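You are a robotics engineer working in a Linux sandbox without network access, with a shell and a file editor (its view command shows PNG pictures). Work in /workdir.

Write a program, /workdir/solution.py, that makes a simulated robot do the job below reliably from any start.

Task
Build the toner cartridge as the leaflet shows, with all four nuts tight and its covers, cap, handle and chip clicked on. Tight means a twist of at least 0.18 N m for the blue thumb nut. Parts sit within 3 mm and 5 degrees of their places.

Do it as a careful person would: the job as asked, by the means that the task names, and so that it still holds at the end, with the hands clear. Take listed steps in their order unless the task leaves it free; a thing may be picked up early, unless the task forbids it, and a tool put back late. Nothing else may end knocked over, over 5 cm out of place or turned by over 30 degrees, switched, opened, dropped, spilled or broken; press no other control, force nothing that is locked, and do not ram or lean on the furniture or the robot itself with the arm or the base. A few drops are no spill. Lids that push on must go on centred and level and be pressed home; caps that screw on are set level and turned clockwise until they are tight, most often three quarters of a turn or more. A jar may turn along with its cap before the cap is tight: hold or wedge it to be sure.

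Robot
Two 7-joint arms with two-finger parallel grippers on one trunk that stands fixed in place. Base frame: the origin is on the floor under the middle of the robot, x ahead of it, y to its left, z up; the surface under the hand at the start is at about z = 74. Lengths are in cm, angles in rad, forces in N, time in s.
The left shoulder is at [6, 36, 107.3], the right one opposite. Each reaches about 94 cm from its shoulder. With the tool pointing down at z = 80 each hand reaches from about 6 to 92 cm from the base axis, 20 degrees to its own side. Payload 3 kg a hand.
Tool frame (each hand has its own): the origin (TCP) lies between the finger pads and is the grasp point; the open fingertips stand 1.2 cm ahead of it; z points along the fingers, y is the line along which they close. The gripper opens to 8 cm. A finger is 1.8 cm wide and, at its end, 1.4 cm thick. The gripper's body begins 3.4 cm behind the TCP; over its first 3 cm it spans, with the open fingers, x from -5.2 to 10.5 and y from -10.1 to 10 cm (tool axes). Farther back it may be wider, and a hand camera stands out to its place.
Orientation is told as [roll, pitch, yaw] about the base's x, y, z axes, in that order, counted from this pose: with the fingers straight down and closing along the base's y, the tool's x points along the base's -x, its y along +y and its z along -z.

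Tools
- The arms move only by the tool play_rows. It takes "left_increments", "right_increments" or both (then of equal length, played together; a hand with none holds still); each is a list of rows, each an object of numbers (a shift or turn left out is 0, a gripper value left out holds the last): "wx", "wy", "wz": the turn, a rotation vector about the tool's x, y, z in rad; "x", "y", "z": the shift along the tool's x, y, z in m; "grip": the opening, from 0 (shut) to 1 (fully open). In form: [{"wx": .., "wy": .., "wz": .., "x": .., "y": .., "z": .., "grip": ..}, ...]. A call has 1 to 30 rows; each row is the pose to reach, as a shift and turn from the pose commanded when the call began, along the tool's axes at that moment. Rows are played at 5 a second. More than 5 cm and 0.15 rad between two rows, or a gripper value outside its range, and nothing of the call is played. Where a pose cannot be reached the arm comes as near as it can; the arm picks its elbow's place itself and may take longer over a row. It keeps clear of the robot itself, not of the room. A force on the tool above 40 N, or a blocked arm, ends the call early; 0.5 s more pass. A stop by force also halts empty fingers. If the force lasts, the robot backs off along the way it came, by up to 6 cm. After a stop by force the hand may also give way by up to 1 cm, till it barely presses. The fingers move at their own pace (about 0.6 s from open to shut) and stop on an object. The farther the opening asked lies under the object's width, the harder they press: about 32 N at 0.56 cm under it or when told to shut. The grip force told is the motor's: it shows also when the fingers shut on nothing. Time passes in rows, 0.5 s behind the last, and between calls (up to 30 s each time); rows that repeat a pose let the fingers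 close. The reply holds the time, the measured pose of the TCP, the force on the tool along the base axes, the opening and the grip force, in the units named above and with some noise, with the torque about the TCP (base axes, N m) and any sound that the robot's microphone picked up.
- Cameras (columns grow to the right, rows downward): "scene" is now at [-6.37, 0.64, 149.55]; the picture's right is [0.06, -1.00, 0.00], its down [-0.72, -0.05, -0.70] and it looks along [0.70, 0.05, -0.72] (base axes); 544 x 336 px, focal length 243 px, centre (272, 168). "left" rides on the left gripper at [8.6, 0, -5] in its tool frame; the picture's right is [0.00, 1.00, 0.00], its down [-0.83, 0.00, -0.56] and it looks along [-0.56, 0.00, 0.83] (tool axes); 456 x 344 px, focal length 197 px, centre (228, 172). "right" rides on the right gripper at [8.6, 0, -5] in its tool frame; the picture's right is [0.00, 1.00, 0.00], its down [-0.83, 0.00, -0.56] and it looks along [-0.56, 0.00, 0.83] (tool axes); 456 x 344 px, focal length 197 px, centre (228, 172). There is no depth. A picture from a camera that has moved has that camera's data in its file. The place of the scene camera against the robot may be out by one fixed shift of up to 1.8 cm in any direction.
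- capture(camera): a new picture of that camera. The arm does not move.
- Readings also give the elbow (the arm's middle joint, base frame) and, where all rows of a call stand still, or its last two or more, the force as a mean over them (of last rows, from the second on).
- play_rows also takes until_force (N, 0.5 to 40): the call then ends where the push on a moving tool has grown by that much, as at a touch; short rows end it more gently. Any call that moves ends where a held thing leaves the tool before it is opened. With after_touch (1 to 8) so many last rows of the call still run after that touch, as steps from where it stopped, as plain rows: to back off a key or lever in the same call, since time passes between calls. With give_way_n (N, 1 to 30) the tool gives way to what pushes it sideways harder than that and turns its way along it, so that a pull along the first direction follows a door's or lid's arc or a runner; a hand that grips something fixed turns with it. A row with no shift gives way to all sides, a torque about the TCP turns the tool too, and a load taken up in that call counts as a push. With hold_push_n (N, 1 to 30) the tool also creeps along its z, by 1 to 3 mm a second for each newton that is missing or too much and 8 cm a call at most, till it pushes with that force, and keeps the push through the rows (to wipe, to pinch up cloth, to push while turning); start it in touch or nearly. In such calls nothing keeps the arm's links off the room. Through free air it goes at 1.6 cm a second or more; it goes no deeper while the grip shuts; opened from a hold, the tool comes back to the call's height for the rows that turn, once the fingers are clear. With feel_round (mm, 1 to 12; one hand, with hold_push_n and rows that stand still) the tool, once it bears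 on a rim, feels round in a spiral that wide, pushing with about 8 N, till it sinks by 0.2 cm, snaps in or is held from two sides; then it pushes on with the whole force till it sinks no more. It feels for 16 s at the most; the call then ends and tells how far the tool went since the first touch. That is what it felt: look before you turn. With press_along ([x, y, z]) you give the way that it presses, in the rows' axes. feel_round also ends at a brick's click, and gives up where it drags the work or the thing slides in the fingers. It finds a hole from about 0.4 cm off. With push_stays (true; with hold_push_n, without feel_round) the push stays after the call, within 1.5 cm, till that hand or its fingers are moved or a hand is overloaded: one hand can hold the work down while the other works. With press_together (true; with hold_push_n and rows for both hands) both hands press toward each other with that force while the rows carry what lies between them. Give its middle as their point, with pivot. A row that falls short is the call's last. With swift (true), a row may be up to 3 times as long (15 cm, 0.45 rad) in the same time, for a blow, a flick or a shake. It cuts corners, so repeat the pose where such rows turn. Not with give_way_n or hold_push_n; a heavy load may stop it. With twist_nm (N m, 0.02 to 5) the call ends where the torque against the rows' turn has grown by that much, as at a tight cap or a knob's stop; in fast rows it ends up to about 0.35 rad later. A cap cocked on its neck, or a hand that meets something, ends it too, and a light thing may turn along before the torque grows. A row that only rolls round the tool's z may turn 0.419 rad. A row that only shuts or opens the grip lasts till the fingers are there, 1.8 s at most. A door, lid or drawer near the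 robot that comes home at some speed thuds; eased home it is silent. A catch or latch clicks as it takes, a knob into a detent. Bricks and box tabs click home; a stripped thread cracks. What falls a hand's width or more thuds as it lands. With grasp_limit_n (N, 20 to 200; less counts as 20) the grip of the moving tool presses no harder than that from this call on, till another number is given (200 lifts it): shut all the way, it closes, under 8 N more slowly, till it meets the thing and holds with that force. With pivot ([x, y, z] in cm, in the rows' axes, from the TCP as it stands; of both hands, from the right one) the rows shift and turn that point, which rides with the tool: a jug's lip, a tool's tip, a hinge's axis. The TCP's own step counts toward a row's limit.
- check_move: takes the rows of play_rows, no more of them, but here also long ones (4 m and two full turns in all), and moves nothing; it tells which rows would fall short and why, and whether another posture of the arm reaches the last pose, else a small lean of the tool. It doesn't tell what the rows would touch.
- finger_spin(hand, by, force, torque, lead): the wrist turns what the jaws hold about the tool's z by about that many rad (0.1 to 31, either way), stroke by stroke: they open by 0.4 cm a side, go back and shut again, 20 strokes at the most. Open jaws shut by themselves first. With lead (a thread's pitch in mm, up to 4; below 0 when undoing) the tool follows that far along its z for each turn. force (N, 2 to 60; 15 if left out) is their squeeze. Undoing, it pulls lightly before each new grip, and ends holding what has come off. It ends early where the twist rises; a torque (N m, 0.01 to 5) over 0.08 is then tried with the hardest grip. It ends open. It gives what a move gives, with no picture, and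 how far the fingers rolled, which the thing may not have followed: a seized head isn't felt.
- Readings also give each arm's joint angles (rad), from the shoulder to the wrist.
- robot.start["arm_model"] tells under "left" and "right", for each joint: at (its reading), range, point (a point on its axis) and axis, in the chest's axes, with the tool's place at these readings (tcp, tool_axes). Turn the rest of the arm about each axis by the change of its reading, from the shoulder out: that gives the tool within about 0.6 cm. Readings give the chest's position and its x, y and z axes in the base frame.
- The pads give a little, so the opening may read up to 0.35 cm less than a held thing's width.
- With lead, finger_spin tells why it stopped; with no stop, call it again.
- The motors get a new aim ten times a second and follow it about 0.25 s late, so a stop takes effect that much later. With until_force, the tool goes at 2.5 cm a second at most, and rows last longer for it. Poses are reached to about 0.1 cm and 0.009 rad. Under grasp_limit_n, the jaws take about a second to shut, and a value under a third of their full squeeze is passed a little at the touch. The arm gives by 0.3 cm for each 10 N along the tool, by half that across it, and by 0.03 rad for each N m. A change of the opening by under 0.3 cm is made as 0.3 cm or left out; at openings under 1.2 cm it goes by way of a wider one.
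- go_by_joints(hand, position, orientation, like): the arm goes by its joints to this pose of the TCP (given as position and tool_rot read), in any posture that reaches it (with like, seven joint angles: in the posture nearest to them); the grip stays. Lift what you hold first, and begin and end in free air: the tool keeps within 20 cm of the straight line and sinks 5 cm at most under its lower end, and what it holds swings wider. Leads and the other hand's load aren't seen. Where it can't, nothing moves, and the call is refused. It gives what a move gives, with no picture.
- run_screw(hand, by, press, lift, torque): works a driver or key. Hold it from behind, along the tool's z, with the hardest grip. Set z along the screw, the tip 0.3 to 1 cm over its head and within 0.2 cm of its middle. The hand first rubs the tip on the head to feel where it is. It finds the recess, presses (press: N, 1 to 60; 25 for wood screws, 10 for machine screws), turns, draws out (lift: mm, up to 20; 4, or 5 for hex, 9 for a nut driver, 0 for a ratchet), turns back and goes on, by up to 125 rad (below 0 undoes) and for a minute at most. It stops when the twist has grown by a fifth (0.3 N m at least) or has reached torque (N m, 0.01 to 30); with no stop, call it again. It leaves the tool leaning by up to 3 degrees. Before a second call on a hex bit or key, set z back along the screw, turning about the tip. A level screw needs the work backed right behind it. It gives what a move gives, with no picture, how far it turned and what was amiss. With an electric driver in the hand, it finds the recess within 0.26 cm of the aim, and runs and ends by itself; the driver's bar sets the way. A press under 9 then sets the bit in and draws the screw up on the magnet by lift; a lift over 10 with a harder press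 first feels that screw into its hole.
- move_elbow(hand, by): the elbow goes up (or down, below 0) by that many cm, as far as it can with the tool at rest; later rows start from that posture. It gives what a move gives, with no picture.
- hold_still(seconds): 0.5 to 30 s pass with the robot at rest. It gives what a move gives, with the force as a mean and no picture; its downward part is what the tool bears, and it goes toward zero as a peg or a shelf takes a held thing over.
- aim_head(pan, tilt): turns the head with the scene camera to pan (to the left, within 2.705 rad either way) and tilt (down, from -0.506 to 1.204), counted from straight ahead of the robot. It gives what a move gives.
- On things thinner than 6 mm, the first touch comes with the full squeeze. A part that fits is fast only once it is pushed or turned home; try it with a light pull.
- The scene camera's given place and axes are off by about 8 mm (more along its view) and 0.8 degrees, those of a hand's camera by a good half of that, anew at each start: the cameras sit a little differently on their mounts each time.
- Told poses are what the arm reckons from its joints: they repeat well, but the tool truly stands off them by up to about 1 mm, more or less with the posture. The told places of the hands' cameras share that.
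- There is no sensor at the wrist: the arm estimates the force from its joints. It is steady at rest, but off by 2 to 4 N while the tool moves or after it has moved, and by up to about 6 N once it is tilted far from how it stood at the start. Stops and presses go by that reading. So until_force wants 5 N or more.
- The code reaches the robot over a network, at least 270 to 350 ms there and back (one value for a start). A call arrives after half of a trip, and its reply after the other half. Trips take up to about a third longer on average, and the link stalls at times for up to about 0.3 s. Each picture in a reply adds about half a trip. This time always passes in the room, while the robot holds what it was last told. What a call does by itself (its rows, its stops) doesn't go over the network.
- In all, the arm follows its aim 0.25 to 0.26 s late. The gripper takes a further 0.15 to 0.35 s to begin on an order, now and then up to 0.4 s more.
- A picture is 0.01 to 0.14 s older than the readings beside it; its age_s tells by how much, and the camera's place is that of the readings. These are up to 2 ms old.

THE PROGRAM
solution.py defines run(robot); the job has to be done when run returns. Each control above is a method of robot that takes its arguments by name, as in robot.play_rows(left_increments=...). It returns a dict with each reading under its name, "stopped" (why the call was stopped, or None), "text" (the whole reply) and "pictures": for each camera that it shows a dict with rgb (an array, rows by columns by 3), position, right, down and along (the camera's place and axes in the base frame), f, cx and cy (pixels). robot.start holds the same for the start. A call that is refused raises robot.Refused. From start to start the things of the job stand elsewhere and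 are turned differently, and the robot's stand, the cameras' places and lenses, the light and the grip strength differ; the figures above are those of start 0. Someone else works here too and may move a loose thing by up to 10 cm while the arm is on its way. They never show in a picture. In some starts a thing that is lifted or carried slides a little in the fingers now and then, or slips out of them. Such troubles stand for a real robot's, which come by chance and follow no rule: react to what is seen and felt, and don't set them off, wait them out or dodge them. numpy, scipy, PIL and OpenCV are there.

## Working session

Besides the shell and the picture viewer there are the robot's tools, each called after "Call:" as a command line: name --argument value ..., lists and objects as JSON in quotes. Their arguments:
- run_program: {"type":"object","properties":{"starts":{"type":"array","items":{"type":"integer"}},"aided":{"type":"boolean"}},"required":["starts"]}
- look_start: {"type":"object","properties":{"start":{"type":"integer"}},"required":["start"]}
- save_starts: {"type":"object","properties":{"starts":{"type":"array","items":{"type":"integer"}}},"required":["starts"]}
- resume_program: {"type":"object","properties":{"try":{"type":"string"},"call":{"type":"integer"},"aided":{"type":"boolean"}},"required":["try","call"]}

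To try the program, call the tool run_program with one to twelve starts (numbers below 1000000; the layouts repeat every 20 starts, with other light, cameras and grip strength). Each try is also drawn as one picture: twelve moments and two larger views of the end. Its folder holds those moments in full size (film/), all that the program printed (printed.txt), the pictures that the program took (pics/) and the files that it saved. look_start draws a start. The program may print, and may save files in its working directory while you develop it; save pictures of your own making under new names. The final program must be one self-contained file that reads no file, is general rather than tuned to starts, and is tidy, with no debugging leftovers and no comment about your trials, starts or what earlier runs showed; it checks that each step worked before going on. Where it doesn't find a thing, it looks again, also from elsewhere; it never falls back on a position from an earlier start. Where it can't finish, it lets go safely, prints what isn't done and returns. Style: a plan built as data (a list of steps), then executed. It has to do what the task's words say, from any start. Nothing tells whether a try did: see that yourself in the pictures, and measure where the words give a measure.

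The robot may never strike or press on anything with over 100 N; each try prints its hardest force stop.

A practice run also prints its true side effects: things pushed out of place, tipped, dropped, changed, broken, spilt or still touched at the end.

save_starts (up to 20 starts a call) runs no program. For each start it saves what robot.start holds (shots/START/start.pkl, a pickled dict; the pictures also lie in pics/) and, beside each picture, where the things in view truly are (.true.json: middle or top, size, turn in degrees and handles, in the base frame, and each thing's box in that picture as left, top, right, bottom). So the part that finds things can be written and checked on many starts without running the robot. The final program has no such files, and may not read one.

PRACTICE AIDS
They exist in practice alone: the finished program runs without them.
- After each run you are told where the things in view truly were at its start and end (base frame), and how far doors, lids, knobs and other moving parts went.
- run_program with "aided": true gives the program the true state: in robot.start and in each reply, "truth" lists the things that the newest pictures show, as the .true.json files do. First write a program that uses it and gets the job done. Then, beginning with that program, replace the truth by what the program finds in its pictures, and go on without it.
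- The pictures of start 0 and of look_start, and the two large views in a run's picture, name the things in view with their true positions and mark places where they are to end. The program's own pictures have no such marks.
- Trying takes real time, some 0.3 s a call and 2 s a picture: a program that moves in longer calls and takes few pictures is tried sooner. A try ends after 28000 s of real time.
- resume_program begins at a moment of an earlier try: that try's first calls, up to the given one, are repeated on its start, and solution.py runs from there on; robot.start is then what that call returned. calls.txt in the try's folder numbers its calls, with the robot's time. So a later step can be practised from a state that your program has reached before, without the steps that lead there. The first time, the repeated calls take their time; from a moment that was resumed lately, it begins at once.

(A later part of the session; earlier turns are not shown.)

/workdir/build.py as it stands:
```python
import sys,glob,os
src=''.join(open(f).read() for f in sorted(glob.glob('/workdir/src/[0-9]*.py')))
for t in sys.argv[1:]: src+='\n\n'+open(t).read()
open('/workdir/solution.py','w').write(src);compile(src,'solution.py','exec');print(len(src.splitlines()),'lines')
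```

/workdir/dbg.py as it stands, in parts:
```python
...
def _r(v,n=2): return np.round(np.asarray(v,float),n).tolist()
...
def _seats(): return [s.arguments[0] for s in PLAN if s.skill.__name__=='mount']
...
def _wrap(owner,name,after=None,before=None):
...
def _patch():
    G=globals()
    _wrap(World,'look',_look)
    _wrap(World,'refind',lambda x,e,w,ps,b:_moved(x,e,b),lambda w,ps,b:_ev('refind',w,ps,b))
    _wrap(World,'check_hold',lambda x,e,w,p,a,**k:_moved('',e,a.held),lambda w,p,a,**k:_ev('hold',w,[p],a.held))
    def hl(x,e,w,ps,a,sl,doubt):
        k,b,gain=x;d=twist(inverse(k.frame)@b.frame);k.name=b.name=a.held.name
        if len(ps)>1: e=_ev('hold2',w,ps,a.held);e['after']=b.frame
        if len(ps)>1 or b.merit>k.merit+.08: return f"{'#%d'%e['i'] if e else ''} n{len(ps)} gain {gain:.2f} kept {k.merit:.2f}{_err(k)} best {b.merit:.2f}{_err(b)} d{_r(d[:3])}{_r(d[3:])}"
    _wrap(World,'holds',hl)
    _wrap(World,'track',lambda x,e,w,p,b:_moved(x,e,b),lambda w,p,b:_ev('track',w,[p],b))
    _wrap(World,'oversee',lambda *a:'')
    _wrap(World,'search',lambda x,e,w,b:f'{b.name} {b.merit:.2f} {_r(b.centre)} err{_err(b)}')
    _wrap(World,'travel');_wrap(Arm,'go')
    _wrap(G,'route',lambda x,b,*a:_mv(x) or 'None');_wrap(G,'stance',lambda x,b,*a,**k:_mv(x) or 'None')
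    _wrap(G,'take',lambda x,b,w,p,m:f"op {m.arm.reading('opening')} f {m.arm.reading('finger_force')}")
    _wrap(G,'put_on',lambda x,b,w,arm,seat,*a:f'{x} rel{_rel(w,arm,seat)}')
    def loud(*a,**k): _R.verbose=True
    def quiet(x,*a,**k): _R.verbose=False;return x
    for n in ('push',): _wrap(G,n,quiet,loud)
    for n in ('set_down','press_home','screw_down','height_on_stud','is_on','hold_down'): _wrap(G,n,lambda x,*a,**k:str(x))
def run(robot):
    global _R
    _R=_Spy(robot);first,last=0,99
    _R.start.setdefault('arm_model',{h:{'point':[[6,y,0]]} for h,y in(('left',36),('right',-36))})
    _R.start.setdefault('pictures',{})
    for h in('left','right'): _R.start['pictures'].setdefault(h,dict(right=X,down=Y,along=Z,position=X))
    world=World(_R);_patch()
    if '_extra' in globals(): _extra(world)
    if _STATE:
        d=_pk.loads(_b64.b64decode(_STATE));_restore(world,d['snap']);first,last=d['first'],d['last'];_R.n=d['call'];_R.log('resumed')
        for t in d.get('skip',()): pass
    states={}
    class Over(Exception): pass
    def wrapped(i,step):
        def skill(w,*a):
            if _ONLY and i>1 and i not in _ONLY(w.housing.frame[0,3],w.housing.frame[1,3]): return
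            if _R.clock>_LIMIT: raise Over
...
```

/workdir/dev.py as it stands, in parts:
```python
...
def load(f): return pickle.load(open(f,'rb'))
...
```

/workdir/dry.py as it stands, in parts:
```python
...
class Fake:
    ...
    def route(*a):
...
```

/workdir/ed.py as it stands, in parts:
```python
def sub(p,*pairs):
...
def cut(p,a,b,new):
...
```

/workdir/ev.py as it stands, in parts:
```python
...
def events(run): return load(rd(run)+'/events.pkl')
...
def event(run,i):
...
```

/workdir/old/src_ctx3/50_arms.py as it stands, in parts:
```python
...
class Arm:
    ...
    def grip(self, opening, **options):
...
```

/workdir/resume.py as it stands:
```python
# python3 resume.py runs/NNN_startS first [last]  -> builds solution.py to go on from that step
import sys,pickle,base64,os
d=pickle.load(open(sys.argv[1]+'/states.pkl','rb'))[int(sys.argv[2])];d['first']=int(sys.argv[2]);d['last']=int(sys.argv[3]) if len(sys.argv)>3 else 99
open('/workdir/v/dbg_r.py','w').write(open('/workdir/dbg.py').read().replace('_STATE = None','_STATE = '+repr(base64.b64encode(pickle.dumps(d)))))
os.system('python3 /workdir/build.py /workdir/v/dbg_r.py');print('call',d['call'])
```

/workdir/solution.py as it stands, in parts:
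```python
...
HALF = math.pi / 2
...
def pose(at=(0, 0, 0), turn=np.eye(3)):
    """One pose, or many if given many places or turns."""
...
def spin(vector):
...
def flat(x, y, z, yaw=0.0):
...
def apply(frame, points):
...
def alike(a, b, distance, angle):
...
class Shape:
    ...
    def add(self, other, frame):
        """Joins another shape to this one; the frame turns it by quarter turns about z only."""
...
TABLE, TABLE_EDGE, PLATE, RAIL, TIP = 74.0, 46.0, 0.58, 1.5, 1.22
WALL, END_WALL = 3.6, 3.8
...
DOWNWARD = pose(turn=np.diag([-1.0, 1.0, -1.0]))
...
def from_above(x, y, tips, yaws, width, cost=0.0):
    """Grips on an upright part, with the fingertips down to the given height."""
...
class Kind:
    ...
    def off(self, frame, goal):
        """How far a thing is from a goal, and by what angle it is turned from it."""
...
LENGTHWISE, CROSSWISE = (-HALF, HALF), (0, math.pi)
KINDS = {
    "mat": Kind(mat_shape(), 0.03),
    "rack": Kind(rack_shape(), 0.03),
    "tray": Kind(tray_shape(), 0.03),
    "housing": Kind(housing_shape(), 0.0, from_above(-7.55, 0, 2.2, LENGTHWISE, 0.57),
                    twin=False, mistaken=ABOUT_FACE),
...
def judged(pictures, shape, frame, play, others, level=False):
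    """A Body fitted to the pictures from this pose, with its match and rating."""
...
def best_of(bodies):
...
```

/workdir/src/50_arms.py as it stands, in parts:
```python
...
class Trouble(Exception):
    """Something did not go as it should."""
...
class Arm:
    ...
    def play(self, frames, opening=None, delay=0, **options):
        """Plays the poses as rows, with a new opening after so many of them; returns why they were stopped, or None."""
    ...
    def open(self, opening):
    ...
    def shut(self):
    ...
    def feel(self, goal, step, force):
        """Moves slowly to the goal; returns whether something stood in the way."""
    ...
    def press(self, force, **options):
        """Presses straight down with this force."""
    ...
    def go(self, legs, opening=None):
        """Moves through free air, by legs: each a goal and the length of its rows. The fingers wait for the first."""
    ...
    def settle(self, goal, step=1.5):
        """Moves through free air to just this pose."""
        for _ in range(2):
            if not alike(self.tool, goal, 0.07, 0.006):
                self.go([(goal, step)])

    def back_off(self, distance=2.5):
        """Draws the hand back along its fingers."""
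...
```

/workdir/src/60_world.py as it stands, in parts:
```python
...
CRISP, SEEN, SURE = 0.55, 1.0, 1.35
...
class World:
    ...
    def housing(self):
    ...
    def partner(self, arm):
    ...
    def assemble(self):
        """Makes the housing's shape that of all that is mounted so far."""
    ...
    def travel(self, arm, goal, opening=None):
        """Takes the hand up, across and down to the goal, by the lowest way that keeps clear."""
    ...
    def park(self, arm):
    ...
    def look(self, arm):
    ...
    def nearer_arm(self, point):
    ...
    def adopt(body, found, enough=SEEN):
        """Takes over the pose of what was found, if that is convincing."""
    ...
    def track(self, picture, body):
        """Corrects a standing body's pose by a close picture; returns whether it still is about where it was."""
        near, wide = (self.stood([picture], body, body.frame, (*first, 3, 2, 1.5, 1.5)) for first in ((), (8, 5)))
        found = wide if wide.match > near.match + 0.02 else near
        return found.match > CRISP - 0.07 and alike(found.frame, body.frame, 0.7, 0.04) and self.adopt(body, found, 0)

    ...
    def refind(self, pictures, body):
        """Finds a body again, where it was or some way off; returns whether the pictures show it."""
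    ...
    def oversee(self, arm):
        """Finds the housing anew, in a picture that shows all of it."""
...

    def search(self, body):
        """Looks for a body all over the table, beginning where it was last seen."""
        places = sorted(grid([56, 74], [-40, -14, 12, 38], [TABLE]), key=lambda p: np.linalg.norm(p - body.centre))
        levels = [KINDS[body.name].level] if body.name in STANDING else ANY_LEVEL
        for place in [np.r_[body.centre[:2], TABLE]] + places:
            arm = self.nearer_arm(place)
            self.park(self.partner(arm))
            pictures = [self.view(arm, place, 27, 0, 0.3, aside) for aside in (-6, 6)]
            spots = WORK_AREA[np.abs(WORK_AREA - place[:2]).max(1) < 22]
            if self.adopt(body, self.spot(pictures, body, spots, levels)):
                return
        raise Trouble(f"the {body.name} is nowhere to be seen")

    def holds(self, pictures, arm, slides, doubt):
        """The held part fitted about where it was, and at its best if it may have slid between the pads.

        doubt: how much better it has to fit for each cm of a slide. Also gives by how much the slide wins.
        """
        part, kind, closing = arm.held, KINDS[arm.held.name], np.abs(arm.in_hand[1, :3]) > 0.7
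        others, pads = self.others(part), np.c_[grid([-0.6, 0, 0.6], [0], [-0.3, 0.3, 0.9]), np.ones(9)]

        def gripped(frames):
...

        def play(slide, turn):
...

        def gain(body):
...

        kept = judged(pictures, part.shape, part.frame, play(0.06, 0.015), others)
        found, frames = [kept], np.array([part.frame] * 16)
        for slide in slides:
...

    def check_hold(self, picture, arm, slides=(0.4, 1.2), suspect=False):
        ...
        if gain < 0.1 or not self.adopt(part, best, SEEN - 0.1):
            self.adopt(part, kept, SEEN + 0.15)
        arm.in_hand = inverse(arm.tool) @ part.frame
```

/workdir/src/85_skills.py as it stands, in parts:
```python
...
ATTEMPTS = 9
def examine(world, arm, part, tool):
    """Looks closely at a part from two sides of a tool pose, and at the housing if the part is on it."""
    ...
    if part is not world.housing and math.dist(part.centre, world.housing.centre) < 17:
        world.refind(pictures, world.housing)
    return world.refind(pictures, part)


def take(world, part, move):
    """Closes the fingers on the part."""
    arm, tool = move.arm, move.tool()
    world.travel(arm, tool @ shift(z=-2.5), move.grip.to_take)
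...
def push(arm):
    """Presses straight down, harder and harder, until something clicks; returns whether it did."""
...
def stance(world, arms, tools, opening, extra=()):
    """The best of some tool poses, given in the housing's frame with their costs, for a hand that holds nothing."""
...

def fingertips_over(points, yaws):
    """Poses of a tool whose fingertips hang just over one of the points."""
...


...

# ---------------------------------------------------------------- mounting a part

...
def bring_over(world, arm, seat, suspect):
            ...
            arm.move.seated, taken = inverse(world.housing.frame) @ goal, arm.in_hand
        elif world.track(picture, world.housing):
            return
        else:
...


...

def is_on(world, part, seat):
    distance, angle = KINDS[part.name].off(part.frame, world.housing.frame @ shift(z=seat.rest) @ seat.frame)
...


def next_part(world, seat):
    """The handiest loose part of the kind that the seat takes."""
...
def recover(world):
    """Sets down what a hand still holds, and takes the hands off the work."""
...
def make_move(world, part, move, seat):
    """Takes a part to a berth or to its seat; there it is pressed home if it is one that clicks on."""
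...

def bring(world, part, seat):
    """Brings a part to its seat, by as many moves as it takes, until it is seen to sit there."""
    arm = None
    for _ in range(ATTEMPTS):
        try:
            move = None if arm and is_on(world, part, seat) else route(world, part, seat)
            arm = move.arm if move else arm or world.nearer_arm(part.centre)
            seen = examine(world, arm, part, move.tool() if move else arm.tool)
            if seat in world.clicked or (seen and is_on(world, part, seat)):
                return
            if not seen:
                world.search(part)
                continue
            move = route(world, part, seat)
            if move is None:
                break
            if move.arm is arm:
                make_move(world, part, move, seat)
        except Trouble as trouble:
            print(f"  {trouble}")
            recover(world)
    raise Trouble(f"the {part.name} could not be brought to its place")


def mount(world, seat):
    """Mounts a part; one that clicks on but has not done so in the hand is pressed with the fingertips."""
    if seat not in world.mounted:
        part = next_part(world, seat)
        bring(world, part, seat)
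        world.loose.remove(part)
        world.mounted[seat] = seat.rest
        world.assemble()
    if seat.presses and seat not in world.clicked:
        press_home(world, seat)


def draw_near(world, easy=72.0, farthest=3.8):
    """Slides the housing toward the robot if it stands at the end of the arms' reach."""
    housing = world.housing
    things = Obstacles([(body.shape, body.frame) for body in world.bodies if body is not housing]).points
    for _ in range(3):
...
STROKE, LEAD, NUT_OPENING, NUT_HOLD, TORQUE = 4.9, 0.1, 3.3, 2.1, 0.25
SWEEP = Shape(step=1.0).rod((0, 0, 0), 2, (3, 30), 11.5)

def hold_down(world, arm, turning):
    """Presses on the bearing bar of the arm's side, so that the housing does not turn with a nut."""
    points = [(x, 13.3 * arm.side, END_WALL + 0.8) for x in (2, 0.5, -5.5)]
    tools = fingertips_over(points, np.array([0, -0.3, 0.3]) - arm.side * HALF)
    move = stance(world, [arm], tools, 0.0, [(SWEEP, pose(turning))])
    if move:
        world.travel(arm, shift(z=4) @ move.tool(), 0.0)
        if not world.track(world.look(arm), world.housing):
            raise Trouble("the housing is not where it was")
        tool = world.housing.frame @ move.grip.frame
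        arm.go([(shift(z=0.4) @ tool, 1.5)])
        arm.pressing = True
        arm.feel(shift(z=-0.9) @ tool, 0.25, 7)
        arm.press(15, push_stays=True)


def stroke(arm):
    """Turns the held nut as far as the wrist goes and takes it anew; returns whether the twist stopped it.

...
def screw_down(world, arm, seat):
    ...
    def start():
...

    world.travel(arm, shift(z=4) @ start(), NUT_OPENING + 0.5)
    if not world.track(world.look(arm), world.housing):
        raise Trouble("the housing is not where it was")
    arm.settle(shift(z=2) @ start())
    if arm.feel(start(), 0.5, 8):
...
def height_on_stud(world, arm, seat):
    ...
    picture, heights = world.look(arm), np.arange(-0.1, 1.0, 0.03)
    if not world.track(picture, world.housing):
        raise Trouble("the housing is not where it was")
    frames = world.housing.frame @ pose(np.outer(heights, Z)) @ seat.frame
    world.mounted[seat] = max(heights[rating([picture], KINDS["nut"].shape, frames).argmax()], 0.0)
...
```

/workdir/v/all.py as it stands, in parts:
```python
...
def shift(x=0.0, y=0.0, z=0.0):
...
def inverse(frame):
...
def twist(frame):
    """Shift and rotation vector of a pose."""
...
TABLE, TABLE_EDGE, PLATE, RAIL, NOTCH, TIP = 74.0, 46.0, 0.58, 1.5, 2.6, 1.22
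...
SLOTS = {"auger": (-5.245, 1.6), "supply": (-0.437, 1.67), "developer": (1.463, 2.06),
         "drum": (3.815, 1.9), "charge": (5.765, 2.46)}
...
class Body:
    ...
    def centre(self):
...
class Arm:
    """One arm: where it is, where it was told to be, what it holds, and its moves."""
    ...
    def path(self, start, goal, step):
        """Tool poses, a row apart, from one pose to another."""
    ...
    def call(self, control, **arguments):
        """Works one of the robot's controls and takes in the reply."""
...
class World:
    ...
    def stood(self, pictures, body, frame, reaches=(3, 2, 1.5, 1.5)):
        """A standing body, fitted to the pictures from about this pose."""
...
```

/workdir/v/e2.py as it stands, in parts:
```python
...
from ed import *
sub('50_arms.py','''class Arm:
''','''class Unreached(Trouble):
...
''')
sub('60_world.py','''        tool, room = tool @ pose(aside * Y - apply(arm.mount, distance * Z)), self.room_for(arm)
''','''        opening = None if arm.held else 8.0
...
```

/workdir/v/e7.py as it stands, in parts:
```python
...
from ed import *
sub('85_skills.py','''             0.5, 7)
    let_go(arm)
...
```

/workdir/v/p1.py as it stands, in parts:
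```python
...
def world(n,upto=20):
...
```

```bash
cd /workdir && export OMP_NUM_THREADS=1 OPENBLAS_NUM_THREADS=1; cat > v/r4.py <<'EOF'
import sys;sys.path.insert(0,'/workdir')
from ev import *
for run in sys.argv[1:]:
    E=events(run)
    for e in E:
        if e['kind']!='track': continue
        e,w,ps,b=event(run,e['i']);p=ps[0];arm=[a for a in w.arms if a.held]
        if not arm or arm[0].held.name not in SLOTS or arm[0].held.centre[2]>79.5: continue
        f=e['after'];c=[]
        for d in np.arange(-3,4)*.1:
            x=w.stood(ps,b,f@shift(y=d));c.append((twist(inverse(f)@x.frame)[1],x.match,x.rating,twist(inverse(f)@x.frame)[2]))
        c=np.array(c);j=(c[:,1]+c[:,2]).argmax();i=c[:,1].argmax()
        print(run,e['i'],arm[0].held.name,'moved',twist(inverse(e['before'])@f)[1].round(2),'ys',c[:,0].round(2),'match',c[:,1].round(2),f'best {c[i,0]:.2f} {c[j,0]:.2f} z {f[2,3]:.2f}')
EOF
python3 v/r4.py 26_40 26_51 26_41 26_45 | sed 's/ 0\./ ./g; s/-0\./-./g; s/  */ /g'
```

```text
26_40 7 auger moved .02 ys [-.31 -.19 -. . . .22 .27] match [0.77 .82 .88 .88 .88 .81 .8 ] best -.00 -.00 z 73.91
26_40 15 auger moved -.01 ys [-.29 -.19 -. -. . .2 .29] match [0.62 .64 .85 .85 .85 .73 .69] best .00 .00 z 73.91
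26_40 24 auger moved .04 ys [-.33 -.21 -.11 . . .15 .32] match [0.78 .8 .79 .83 .83 .76 .76] best .00 .00 z 73.91
26_40 35 auger moved -.01 ys [-.3 -.2 -.08 -. .11 .17 .29] match [0.78 .79 .83 .88 .83 .85 .83] best -.00 -.00 z 73.98
26_40 44 supply moved -.02 ys [-.29 -.22 -.08 -. -. .2 .3 ] match [0.69 .72 .74 .77 .77 .69 .7 ] best -.00 -.00 z 73.90
26_40 53 developer moved .05 ys [-.31 -.17 -.07 . . .16 .27] match [0.65 .71 .74 .78 .78 .68 .66] best .00 .00 z 73.91
26_40 63 charge moved .03 ys [-.29 -.23 -.07 -. . .16 .32] match [0.61 .65 .64 .67 .68 .61 .6 ] best .00 .00 z 73.90
26_40 72 drum moved -.0 ys [-.32 -.19 -.09 . . .21 .3 ] match [0.61 .62 .64 .67 .68 .61 .61] best .00 .00 z 73.93
26_51 8 auger moved .03 ys [-.29 -.15 -. . . .24 .28] match [0.69 .73 .84 .84 .84 .73 .7 ] best -.00 -.00 z 73.94
26_51 17 supply moved .01 ys [-.28 -.19 . . . .22 .32] match [0.58 .67 .85 .85 .85 .66 .65] best .00 .00 z 73.93
26_51 26 developer moved -.02 ys [-.37 -.19 -. -. -. .15 .31] match [0.6 .68 .78 .78 .78 .68 .61] best -.00 -.00 z 73.95
26_51 34 charge moved .0 ys [-.29 -.14 -.01 . . .17 .39] match [0.53 .59 .65 .66 .66 .57 .56] best .00 .00 z 73.93
26_51 43 charge moved .02 ys [-.27 -.18 -.02 . .1 .25 .31] match [0.57 .56 .65 .67 .61 .56 .54] best .00 .00 z 73.94
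26_51 51 drum moved .02 ys [-.28 -.12 -. -. .12 .13 .33] match [0.59 .66 .74 .73 .64 .65 .59] best -.00 -.00 z 73.96
26_41 7 auger moved -.04 ys [-.29 -.16 -. . . .18 .29] match [0.76 .8 .91 .91 .91 .83 .82] best .00 .00 z 73.93
26_41 16 supply moved -.01 ys [-.28 -.15 -.13 -. . .23 .26] match [0.75 .77 .77 .8 .8 .75 .75] best .00 .00 z 73.92
26_41 25 developer moved -.01 ys [-.31 -.19 -.03 -. .1 .19 .31] match [0.68 .71 .75 .79 .72 .72 .69] best -.00 -.00 z 73.93
26_41 33 charge moved .01 ys [-.27 -.19 -.07 -.01 .11 .22 .3 ] match [0.71 .74 .75 .78 .76 .77 .75] best -.01 -.01 z 73.96
26_41 41 drum moved .0 ys [-.28 -.19 -.06 . .11 .17 .31] match [0.67 .67 .7 .74 .73 .72 .7 ] best .00 .11 z 73.96
26_45 7 auger moved .03 ys [-.27 -.22 -.05 . . .15 .27] match [0.74 .78 .81 .84 .84 .75 .76] best .00 .00 z 73.90
26_45 16 supply moved -.01 ys [-.29 -.16 -.06 -. . .18 .26] match [0.67 .74 .74 .8 .8 .67 .66] best -.00 -.00 z 73.92
26_45 25 developer moved -.06 ys [-.32 -.21 -.05 . -. .13 .29] match [0.61 .63 .67 .69 .68 .6 .59] best .00 .00 z 73.93
26_45 35 charge moved .0 ys [-.33 -.22 -.04 . .01 .16 .31] match [0.59 .61 .55 .58 .57 .52 .5 ] best -.22 .01 z 73.93
26_45 43 drum moved .02 ys [-.32 -.18 -.05 . . .16 .28] match [0.59 .63 .65 .68 .67 .6 .56] best .00 .00 z 73.95
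```

```bash
cd /workdir && cat > v/e4.py <<'EOF'
import sys;sys.path.insert(0,'/workdir')
from ed import *
sub('60_world.py','''        kept = judged(pictures, part.shape, part.frame, play(0.06, 0.015), others)
        found, frames''','''        starts = [part.frame @ shift(x / 10) for x in (range(-3, 4) if kind.round_axis == 0 else [0])]
        kept = best_of(judged(pictures, part.shape, frame, play(0.1, 0.015), others) for frame in starts)
        found, frames''','self.adopt(part, kept, SEEN + 0.15)','self.adopt(part, kept, SEEN - 0.3)',
'''        near, wide = (self.stood([picture], body, body.frame, (*first, 3, 2, 1.5, 1.5)) for first in ((), (8, 5)))
        found = wide if wide.match > near.match + 0.02 else near
''','''        near = self.stood([picture], body, body.frame)
        wide = max((self.stood([picture], body, body.frame @ shift(y=y), (8, 5, 3, 2, 1.5, 1.5)) for y in (0, -0.2, 0.2)),
                   key=lambda found: found.match)
        found = wide if wide.match > near.match + 0.02 else near
''','''    def search(self, body):
''','''    def hover(self, arm, tool, opening):
        """Takes the hand to a pose given in the housing's frame, and sees from there where the housing is."""
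        for again in (False, True):
            self.travel(arm, self.housing.frame @ tool, opening)
            if self.track(self.look(arm), self.housing) or again:
                return
            self.oversee(arm)

    def search(self, body):
''')
sub('85_skills.py','''        world.refind(pictures, world.housing)
    return world.refind(pictures, part)
''','''        world.refind(pictures, world.housing)
    seen = world.refind(pictures, part)
    above_notch = part.centre[2] - TABLE - NOTCH
    if part.name in SLOTS and abs(above_notch) < 0.5 and math.dist(part.centre, world.standing["rack"].centre) < 13:
        part.frame = shift(z=-above_notch) @ part.frame
    return seen
''')
cut('85_skills.py','def fingertips_over','# ---------------------------------------------------------------- mounting','''def fingertips_over(points, yaws, pitches):
    """Poses of a tool whose fingertips hang with their lowest edge over one of the points, and their costs."""
    return [(flat(*point, yaw) @ shift(z=0.6) @ spin(Y * pitch) @ shift(-0.6 * np.sign(pitch), 0, TIP) @ DOWNWARD, i / 10)
            for i, point in enumerate(points) for yaw in yaws for pitch in pitches]


def press_home(world, seat):
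    """Presses a part that lies on its seat with the closed fingertips, at one place after another, until it clicks."""
    for points in seat.presses:
        tools = fingertips_over(apply(seat.frame, points), np.arange(8) * math.pi / 4, (-0.3, -0.15, 0, 0.15, 0.3))
        move = stance(world, world.arms, tools, 0.0)
        if move and seat not in world.clicked:
            arm, clicks = move.arm, move.arm.clicks
            world.park(world.partner(arm))
            world.hover(arm, shift(z=3) @ move.grip.frame, 0.0)
            tool = world.housing.frame @ move.grip.frame
            arm.settle(shift(z=0.5) @ tool)
            arm.feel(shift(z=-0.7) @ tool, 0.3, 7)
            push(arm)
            arm.back_off()
            if arm.clicks > clicks:
                world.clicked.add(seat)


''')
cut('85_skills.py','def is_on','def next_part','''def misfit(world, part, seat):
    """How far a part is from its seat: sideways, in height at its worse end, and by what angle."""
    goal = world.housing.frame @ shift(z=seat.rest) @ seat.frame
    x, y, z = part.centre - apply(goal, part.shape.middle)
    return math.hypot(x, y), abs(z) + abs(part.frame[2, 0]) * part.shape.radius, KINDS[part.name].off(part.frame, goal)[1]


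def is_on(world, part, seat):
    sideways, height, angle = misfit(world, part, seat)
    return sideways < 0.3 and height < 0.6 and angle < (0.2 if KINDS[part.name].small else 0.08)


def is_caught(world, part, seat):
    """Whether a roller lies in its slots with one collar up on the end wall."""
    sideways, height, angle = misfit(world, part, seat)
    return part.name in SLOTS and sideways < 0.7 and 0.02 < angle < 0.12 and height > 0.6


def ease_in(world, part):
    """Pinches a caught roller near its high end and draws it off the wall."""
    outward, width = X * np.sign(part.frame[2, 0]), KINDS[part.name].grips[0].width
    end = apply(inverse(world.housing.frame), apply(part.frame, 11.2 * outward))
    grips = from_above(*end[:2], WALL + 0.1, LENGTHWISE, width)
    move = stance(world, world.arms, [(grip.frame, grip.cost) for grip in grips], grips[0].to_take)
    if move is None:
        raise Trouble(f"there is no room to ease the {part.name} in")
    arm, tool = move.arm, move.tool()
    world.park(world.partner(arm))
    world.travel(arm, shift(z=2.5) @ tool, move.grip.to_take)
    arm.settle(shift(z=2.5) @ tool)
    arm.feel(tool, 0.5, 8)
    arm.shut()
    arm.feel(pose(-0.4 * part.frame[:3, :3] @ outward) @ arm.aim, 0.1, 8)
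    arm.open(move.grip.to_leave)
    arm.back_off()


''')
cut('85_skills.py','def bring(world','def draw_near','''def bring(world, part, seat):
    """Brings a part to its seat, by as many moves as it takes, until it is seen to sit there.

    One that clicks on but has not done so in the hand is pressed with the fingertips, and else put on anew.
    """
    arm, pressed = None, False
    for _ in range(ATTEMPTS):
        try:
            move = None if arm and misfit(world, part, seat)[0] < 0.7 else route(world, part, seat)
            arm = move.arm if move else arm or world.nearer_arm(part.centre)
            seen = examine(world, arm, part, move.tool() if move else arm.tool)
            if seat in world.clicked or (seen and is_on(world, part, seat) and not seat.presses):
                return
            if not seen:
                world.search(part)
            elif is_caught(world, part, seat):
                ease_in(world, part)
                part.frame = world.housing.frame @ seat.frame
            elif is_on(world, part, seat) and not pressed:
                pressed = True
                press_home(world, seat)
            else:
                move = route(world, part, seat)
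                if move is None:
                    break
                if move.arm is arm:
                    pressed = False
                    make_move(world, part, move, seat)
                arm = move.arm
        except Trouble as trouble:
            print(f"  {trouble}")
            recover(world)
    raise Trouble(f"the {part.name} could not be brought to its place")


def mount(world, seat):
    """Mounts a part, which counts as a piece of the housing from then on."""
    part = next_part(world, seat)
    bring(world, part, seat)
    world.loose.remove(part)
    world.mounted[seat] = seat.rest
    world.assemble()


''')
cut('85_skills.py','def hold_down','def stroke','''def hold_down(world, arm, turning):
    """Presses on the bearing bar of the arm's side, so that the housing does not turn with a nut.

    The hand leans outward, to leave room for the other wrist.
    """
    points = [(x, 13.3 * arm.side, END_WALL + 0.8) for x in (2, 0.5, -5.5)]
    tools = fingertips_over(points, np.array([0, -0.3, 0.3]) - arm.side * HALF, [-0.3])
    move = stance(world, [arm], tools, 0.0, [(SWEEP, pose(turning))])
    if move:
        world.hover(arm, shift(z=4) @ move.grip.frame, 0.0)
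        tool = world.housing.frame @ move.grip.frame
        arm.go([(shift(z=0.4) @ tool, 1.5)])
        arm.pressing = True
        arm.feel(shift(z=-0.9) @ tool, 0.25, 7)
        arm.press(15, push_stays=True)


''')
sub('85_skills.py','''    world.travel(arm, shift(z=4) @ start(), NUT_OPENING + 0.5)
    if not world.track(world.look(arm), world.housing):
        raise Trouble("the housing is not where it was")
''','''    world.hover(arm, shift(z=4) @ inverse(world.housing.frame) @ start(), NUT_OPENING + 0.5)
''','''    if not world.track(picture, world.housing):
        raise Trouble("the housing is not where it was")
    frames''','''    world.track(picture, world.housing)
    frames''')
sub('50_arms.py','''        for _ in range(2):
            if not alike(self.tool, goal, 0.07, 0.006):
''','''        for _ in range(2):
            if not alike(self.tool, goal, 0.06, 0.006):
''')
EOF
python3 v/e4.py && python3 - <<'EOF'
s=open('/workdir/dbg.py').read()
s=s.replace("'is_on','hold_down'): _wrap(G,n,lambda x,*a,**k:str(x))","'hold_down','ease_in'): _wrap(G,n,lambda x,*a,**k:str(x))\n    _wrap(G,'examine',lambda x,b,w,arm,p,t:f'{x} '+str(min((_r(misfit(w,p,s)) for s in _seats() if s.name==p.name),default='')))")
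open('/workdir/dbg.py','w').write(s)
open('/workdir/resume.py','w').write('''# python3 resume.py runs/NNN_startS first [last [event]] -> builds solution.py to go on from that step (or event)
import sys,pickle,base64,os
d=pickle.load(open(sys.argv[1]+'/states.pkl','rb'))[int(sys.argv[2])]
if len(sys.argv)>4:
    e=pickle.load(open(sys.argv[1]+'/events.pkl','rb'))[int(sys.argv[4])];d=dict(call=e['n'],snap=e['snap'])
d['first']=int(sys.argv[2]);d['last']=int(sys.argv[3]) if len(sys.argv)>3 else 99
open('/workdir/v/dbg_r.py','w').write(open('/workdir/dbg.py').read().replace('_STATE = None','_STATE = '+repr(base64.b64encode(pickle.dumps(d)))))
os.system('python3 /workdir/build.py /workdir/v/dbg_r.py');print('call',d['call'])
''')
EOF
python3 build.py; W=170 ./lg.sh 26_51 6 6 "zzz" | tail -22; export OMP_NUM_THREADS=1 OPENBLAS_NUM_THREADS=1; (python3 dry.py 21 28 31 > v/d1.txt 2>&1 & python3 dry.py 34 38 22 > v/d2.txt 2>&1; wait); cut -c1-170 v/d1.txt | tail -42;  grep -E "FAIL|NOHOLD|total|Error" v/d2.txt
```

```text
2179 lines
151|284 take op 2.3 f 37.0 
153|288 hold #48 drum  0.80/1.06 d[0,.0,0] at[76.01,13.88,81.06] err[.01,.08,-.24] 
153|288 track #49 housing True 0.73/0.43 d[-.01,-.12,-.02][.001,-.001,-.001] at[71.47,13.59,76.85] err[-.03,-.01,-.05] 
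155|291 hold #50 drum  0.80/1.06 d[0,0,0] at[76.0,13.72,78.54] err[0,.12,-.16] 
155|291 track #51 housing True 0.74/0.32 d[0,.02,.06][0,0,.001] at[71.47,13.61,76.91] err[-.03,.01,.01] 
157|294 . l UF7 at [75.91,18.12,78.81] F [-.7,.6,-2.1] M [.16,-.04,.01] op 2.3 37.0   
158|294 holds  n1 kept 1.04[-.06,.07,-.1] best 1.13[-.07,-.04,-.47] d[.11,-.02,-.37][0,-.03,-.01] 
158|294 hold #52 drum  0.80/1.06 d[0,.0,0] at[76.05,13.73,78.13] err[-.05,.03,-.17] 
158|294 put_on True rel[.03,-.01,1.96] 
160|298 is_on True 
164|302 refind #53 housing True 0.77/0.74 d[-.01,.02,-.01][.001,-.001,0] at[71.46,13.62,76.9] err[-.04,.02,0] 
164|302 refind #54 drum True 0.86/1.10 d[.23,-.03,1.0][0,-.051,.002] at[76.04,13.53,77.17] slant0.05 err[-.06,-.07,.07] 
164|302 is_on False 
164|302 route None cpu4.3
164|302 STOP the drum could not be brought to its place
164|302 ===== 6 lay in the drum (wall 479 cpu 59)
164|302 route None cpu4.2
168|315 refind #55 housing True 0.79/0.74 d[0,-.02,-.01][-.001,-.001,.001] at[71.47,13.61,76.9] err[-.03,.01,0] 
168|315 refind #56 drum True 0.83/1.09 d[-.03,.01,-.05][0,-.003,-.001] at[76.05,13.56,77.12] slant0.05 err[-.05,-.04,.02] 
168|315 is_on False 
168|315 route None cpu4.1
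168|315 STOP the drum could not be brought to its place
21 set the housing within reach: 18s cpu 0.9 ['r~ c0.39 w0.57 lean0.00/0.00']
21 lay in the auger: 29s cpu 0.3 ['l> c1.70 w2.1 lean0.00/0.00']
21 lay in the supply roller: 28s cpu 0.4 ['l> c2.16 w1.6 lean0.10/0.10']
21 lay in the developer roller: 28s cpu 0.4 ['l> c1.87 w2.0 lean0.00/0.20']
21 lay in the charge roller: 31s cpu 0.3 ['r> c1.88 w1.3 lean0.10/0.14']
21 lay in the drum: 29s cpu 0.4 ['r> c2.38 w2.4 lean0.23/0.20']
21 put on the left bearing bar: 32s cpu 0.3 ['r> c1.84 w1.4 lean0.20/0.20']
21 put on the right bearing bar: 30s cpu 0.3 ['r> c1.00 w1.4 lean0.10/0.10']
21 click on the hopper lid: 28s cpu 0.3 ['r> c1.24 w6.4 lean0.00/0.00']
21 put on the metering bar: 32s cpu 0.4 ['r> c2.98 w1.4 lean0.00/0.00']
21 put on nut 1: 24s cpu 0.7 ['r> c0.67 w2.6 lean0.00/0.00']
21 put on nut 2: 23s cpu 0.6 ['r> c0.47 w2.6 lean0.00/0.00']
21 put on nut 3: 22s cpu 0.6 ['r> c0.46 w2.6 lean0.00/0.00']
21 put on nut 4: 33s cpu 0.5 ['r> c1.30 w2.6 lean0.43/0.13']
21 tighten nut 1: 99s cpu 0.1 ['r held']
21 tighten nut 2: 80s cpu 0.1 ['r held']
21 tighten nut 3: 97s cpu 0.1 ['l held']
21 tighten nut 4: 80s cpu 0.1 ['l held']
21 click on the drum guard: 32s cpu 0.4 ['r> c1.61 w5.94 lean0.13/0.10']
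21 click on the chip: 69s cpu 3.3 ['r~ c2.35 w2.58 lean0.13/0.00', 'r~ c3.83 w2.58 lean0.79/0.39', 'r> c1.50 w2.58 lean0.00/0.00']
21 click on the handle: 65s cpu 6.5 ['r~ c2.37 w7.16 lean0.00/0.00', 'r~ c2.94 w7.16 lean0.52/0.92', 'r> c0.70 w7.16 lean0.00/0.00']
21 click on the cap: 24s cpu 0.6 ['r> c0.97 w2.58 lean0.00/0.00']
21 total 936 calls 338 looks 136 cpu 17 route 10
28 put on the left bearing bar: 58s cpu 1.7 ['r~ c1.77 w1.4 lean0.00/0.00', 'l> c0.98 w1.4 lean0.00/0.00']
28 click on the drum guard: 56s cpu 1.9 ['r~ c2.26 w5.94 lean0.00/0.00', 'l> c1.31 w5.94 lean0.00/0.00']
28 click on the chip: 43s cpu 1.4 ['l~ c3.99 w2.58 lean0.79/0.39', 'l> c1.28 w2.58 lean0.00/0.00']
28 click on the handle: 47s cpu 1.4 ['l~ c3.03 w7.16 lean0.79/0.53', 'l> c0.63 w7.16 lean0.00/0.00']
28 total 930 calls 338 looks 136 cpu 13 route 6
31 put on the left bearing bar: 65s cpu 2.8 ['r~ c2.26 w1.4 lean0.00/0.00', 'l> c1.40 w1.4 lean0.10/0.10']
31 click on the handle: 44s cpu 1.9 ['l~ c3.02 w7.16 lean0.52/0.92', 'l> c0.58 w7.16 lean0.00/0.00']
31 total 901 calls 319 looks 130 cpu 12 route 6
34 total 897 calls 319 looks 132 cpu 11 route 4
38 total 920 calls 328 looks 133 cpu 12 route 5
22 total 918 calls 329 looks 133 cpu 12 route 5
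```

```bash
cd /workdir && cat > v/x_quick.py <<'EOF'
def _extra(world):
    G=globals();real=G['stroke'];call=Arm.call
    G['stroke']=lambda arm:real(arm) or True
    def c(self,control,**k):
        if control=='finger_spin': return dict(stopped='torque asked for')
        return call(self,control,**k)
    Arm.call=c
    h=G['height_on_stud']
    G['height_on_stud']=lambda *a:0*h(*a)
EOF
sed -i 's/^    if _STATE:/    if _STATE and _R.clock>0:/' dbg.py
python3 resume.py runs/026_start51 6 7 56 && python3 build.py v/dbg_r.py v/x_quick.py
```

```text
2309 lines
call 168
2320 lines
```

Call:
resume_program --try "026_start51" --call 168 --aided true

```text
start 51: the program ran to its end; ended at 427 s after 57 calls; force stops 0; side effects: none; picture: runs/027_start51/film.png
truly, at the start (base frame, cm): cartridge housing middle [74.7, 13.7, 76.9], turned -88.0 degrees; toner auger middle [63.5, 55.7, 76.6], turned 2.0 degrees; supply roller middle [63.7, 50.5, 76.6], turned 2.0 degrees; developer roller middle [63.9, 45.3, 76.6], turned 2.0 degrees; imaging drum middle [64.1, 39.9, 76.6], turned 2.0 degrees; charge roller middle [64.3, 34.7, 76.6], turned 2.0 degrees; metering bar middle [64.9, -22.5, 75.8], turned 0.0 degrees; bearing bar middle [56.9, -28.1, 75.9], turned -90.0 degrees; bearing bar middle [72.9, -28.1, 75.9], turned -90.0 degrees; hopper lid middle [64.9, -7.2, 76.3], turned 0.0 degrees; drum guard middle [64.9, -15.1, 76.5], turned 0.0 degrees; blue thumb nut middle [56.2, 25.1, 75.3], turned 30.0 degrees; blue thumb nut middle [57.4, 10.7, 75.3], turned -90.0 degrees; blue thumb nut middle [57.4, 16.7, 75.3], turned -90.0 degrees; blue thumb nut middle [57.4, 4.7, 75.3], turned -90.0 degrees; filler cap middle [56.5, -1.0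, 75.1], turned 84.0 degrees
truly, at the end (base frame, cm): cartridge housing middle [71.5, 13.6, 76.9], turned -88.0 degrees; toner auger middle [67.0, 13.5, 75.9], turned -88.0 degrees; supply roller middle [71.8, 13.6, 76.0], turned -88.0 degrees; developer roller middle [73.7, 13.7, 76.4], turned 92.0 degrees; imaging drum middle [76.1, 13.8, 76.2], turned -88.0 degrees; charge roller middle [78.1, 13.8, 76.8], turned 92.0 degrees; metering bar middle [64.9, -22.5, 75.8], turned 0.0 degrees; bearing bar middle [56.9, -28.1, 75.9], turned -90.0 degrees; bearing bar middle [72.1, 27.0, 78.2], turned -88.0 degrees; hopper lid middle [64.9, -7.2, 76.3], turned 0.0 degrees; drum guard middle [64.9, -15.1, 76.5], turned 0.0 degrees; blue thumb nut middle [56.2, 25.1, 75.3], turned 30.0 degrees; blue thumb nut middle [57.4, 10.7, 75.3], turned -90.0 degrees; blue thumb nut middle [57.4, 16.7, 75.3], turned -90.0 degrees; blue thumb nut middle [57.4, 4.7, 75.3], turned -90.0 degrees; filler cap middle [56.5, -1.0, 75.1], turned 84.0 degrees
END 422.0 []
```

```bash
cd /workdir && ls runs | tail -3 && W=170 ./lg.sh 27_51 0 7 "zzz" | head -40
```

```text
026_start45
026_start51
027_start51
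168|315 resumed
168|315 ===== 6 lay in the drum (wall 0 cpu 1)
168|315 route None cpu7.1
172|326 refind #0 housing True 0.77/0.65 d[0,.03,-.04][-.001,.001,0] at[71.47,13.64,76.86] err[-.03,.04,-.04] 
172|326 refind #1 drum True 0.80/1.10 d[-.07,.01,-.08][0,-.008,-.004] at[76.04,13.6,77.09] slant0.06 err[-.06,0,-.01] 
172|326 examine True [.2,1.79,.06] cpu1.9
172|326 stance left seat=False c1.10 w2.4 lean[0] tool[76.42,2.42,78.82] to[72.27,13.67,73.91] 
176|335 . l UF8 at [76.43,2.46,78.82] F [-.4,2.9,1.0] M [-.3,.04,.16] op 3.74 0.0 STOP r6 force  
178|338 . l UF8 at [76.38,2.71,78.83] F [-.1,-.6,-1.1] M [-.19,.02,-.03] op 2.27 37.3   
180|342 ease_in None 
184|345 refind #2 housing True 0.66/0.64 d[.02,.01,.11][.001,-.001,0] at[71.49,13.64,76.96] err[-.01,.04,.06] cpu3.5
184|345 refind #3 drum True 0.73/1.04 d[0,.02,.19][0,.01,.001] at[76.08,13.8,76.3] slant0.01 err[-.02,0,.1] 
184|345 examine True [.01,.24,.01] cpu4.1
184|345 ===== 7 put on the left bearing bar (wall 53 cpu 14)
184|345 route right seat=False c2.28 w1.4 lean[0,.0] tool[73.74,-28.03,76.88] to[49.3,-17.8,74.61] 
184|345 route right seat=False c2.28 w1.4 lean[0,.0] tool[73.74,-28.03,76.88] to[49.3,-17.8,74.61] 
190|364 refind #4 bar True 0.73/1.42 d[-.01,.02,-.05][0,.0,.003] at[72.92,-28.01,75.85] err[.02,.09,-.05] 
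190|364 examine True [28.4,2.33,.03] 
190|364 route right seat=False c2.19 w1.4 lean[0,.0] tool[73.72,-28.01,76.82] to[49.3,-17.8,74.61] 
194|371 . r UF8 at [73.76,-27.98,76.87] F [1.0,1.6,1.0] M [-.06,0,.11] op 2.79 0.1   
195|373 take op 1.31 f 37.0 
197|377 hold #5 bar  0.91/0.97 d[.01,0,.03][0,-.003,.001] at[49.31,-17.81,77.0] slant0.01 err[.01,.09,0] 
199|380 . r UF7 at [49.28,-18.59,76.0] F [0,1.5,.3] M [.02,-.04,.08] op 1.31 37.0   
201|384 set_down None 
201|384 route left seat=True c1.31 w1.4 lean[0,.0] tool[49.28,-20.97,75.98] to[72.12,26.97,77.99] 
206|394 refind #6 bar True 0.80/1.42 d[.03,-.1,-.05][0,.0,-.001] at[49.19,-17.8,74.96] err[-.01,0,-.04] 
206|394 examine True [30.01,3.22,1.61] 
206|394 route left seat=True c1.26 w1.4 lean[0,.0] tool[49.18,-21.0,75.93] to[72.12,26.97,77.99] 
208|399 . l UF8 at [49.27,-21.04,75.91] F [.2,2.5,.7] M [-.28,.1,.14] op 2.83 0.1   
209|401 take op 1.31 f 36.7 
211|406 hold #7 bar  0.93/0.85 d[-.01,-.01,.02][0,-.002,.003] at[72.22,26.88,83.29] slant0.01 err[.02,-.02,-.01] 
211|406 track #8 housing True 0.72/0.24 d[.02,0,-.01][-.001,.003,0] at[71.51,13.65,76.96] err[.01,.05,.06] 
213|408 hold #9 bar  0.95/0.87 d[-.01,0,.01][0,.001,0] at[72.16,26.94,80.7] err[-.04,-.06,0] 
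213|408 track #10 housing True 0.75/0.14 d[-.02,-.08,-.01][0,.001,-.001] at[71.5,13.57,76.95] err[0,-.03,.05] 
214|411 . l UF7 at [75.41,27.05,80.22] F [0,1.0,1.6] M [.07,.01,.16] op 1.31 36.6   
215|411 hold #11 bar  0.94/0.85 d[0,0,0] at[72.16,26.94,79.33] err[-.04,-.06,-.07] 
216|411 hold #12 bar  0.94/0.85 d[0,0,.0] at[72.15,26.94,79.33] err[-.05,-.06,-.07] 
216|411 track #13 housing True 0.74/0.14 d[-.02,.01,0][-.001,-.002,-.001] at[71.47,13.59,76.95] err[-.03,-.01,.05] 
217|414 . l UF7 at [75.43,27.05,79.26] F [-.6,-1.1,1.6] M [.17,-.01,-.02] op 1.31 36.5   
218|414 hold #14 bar  0.94/0.71 d[-.01,0,.0] at[72.17,26.94,78.37] err[-.03,-.06,-.03] 
```

```bash
cd /workdir && python3 build.py dbg.py v/x_quick.py
```

```text
2320 lines
```

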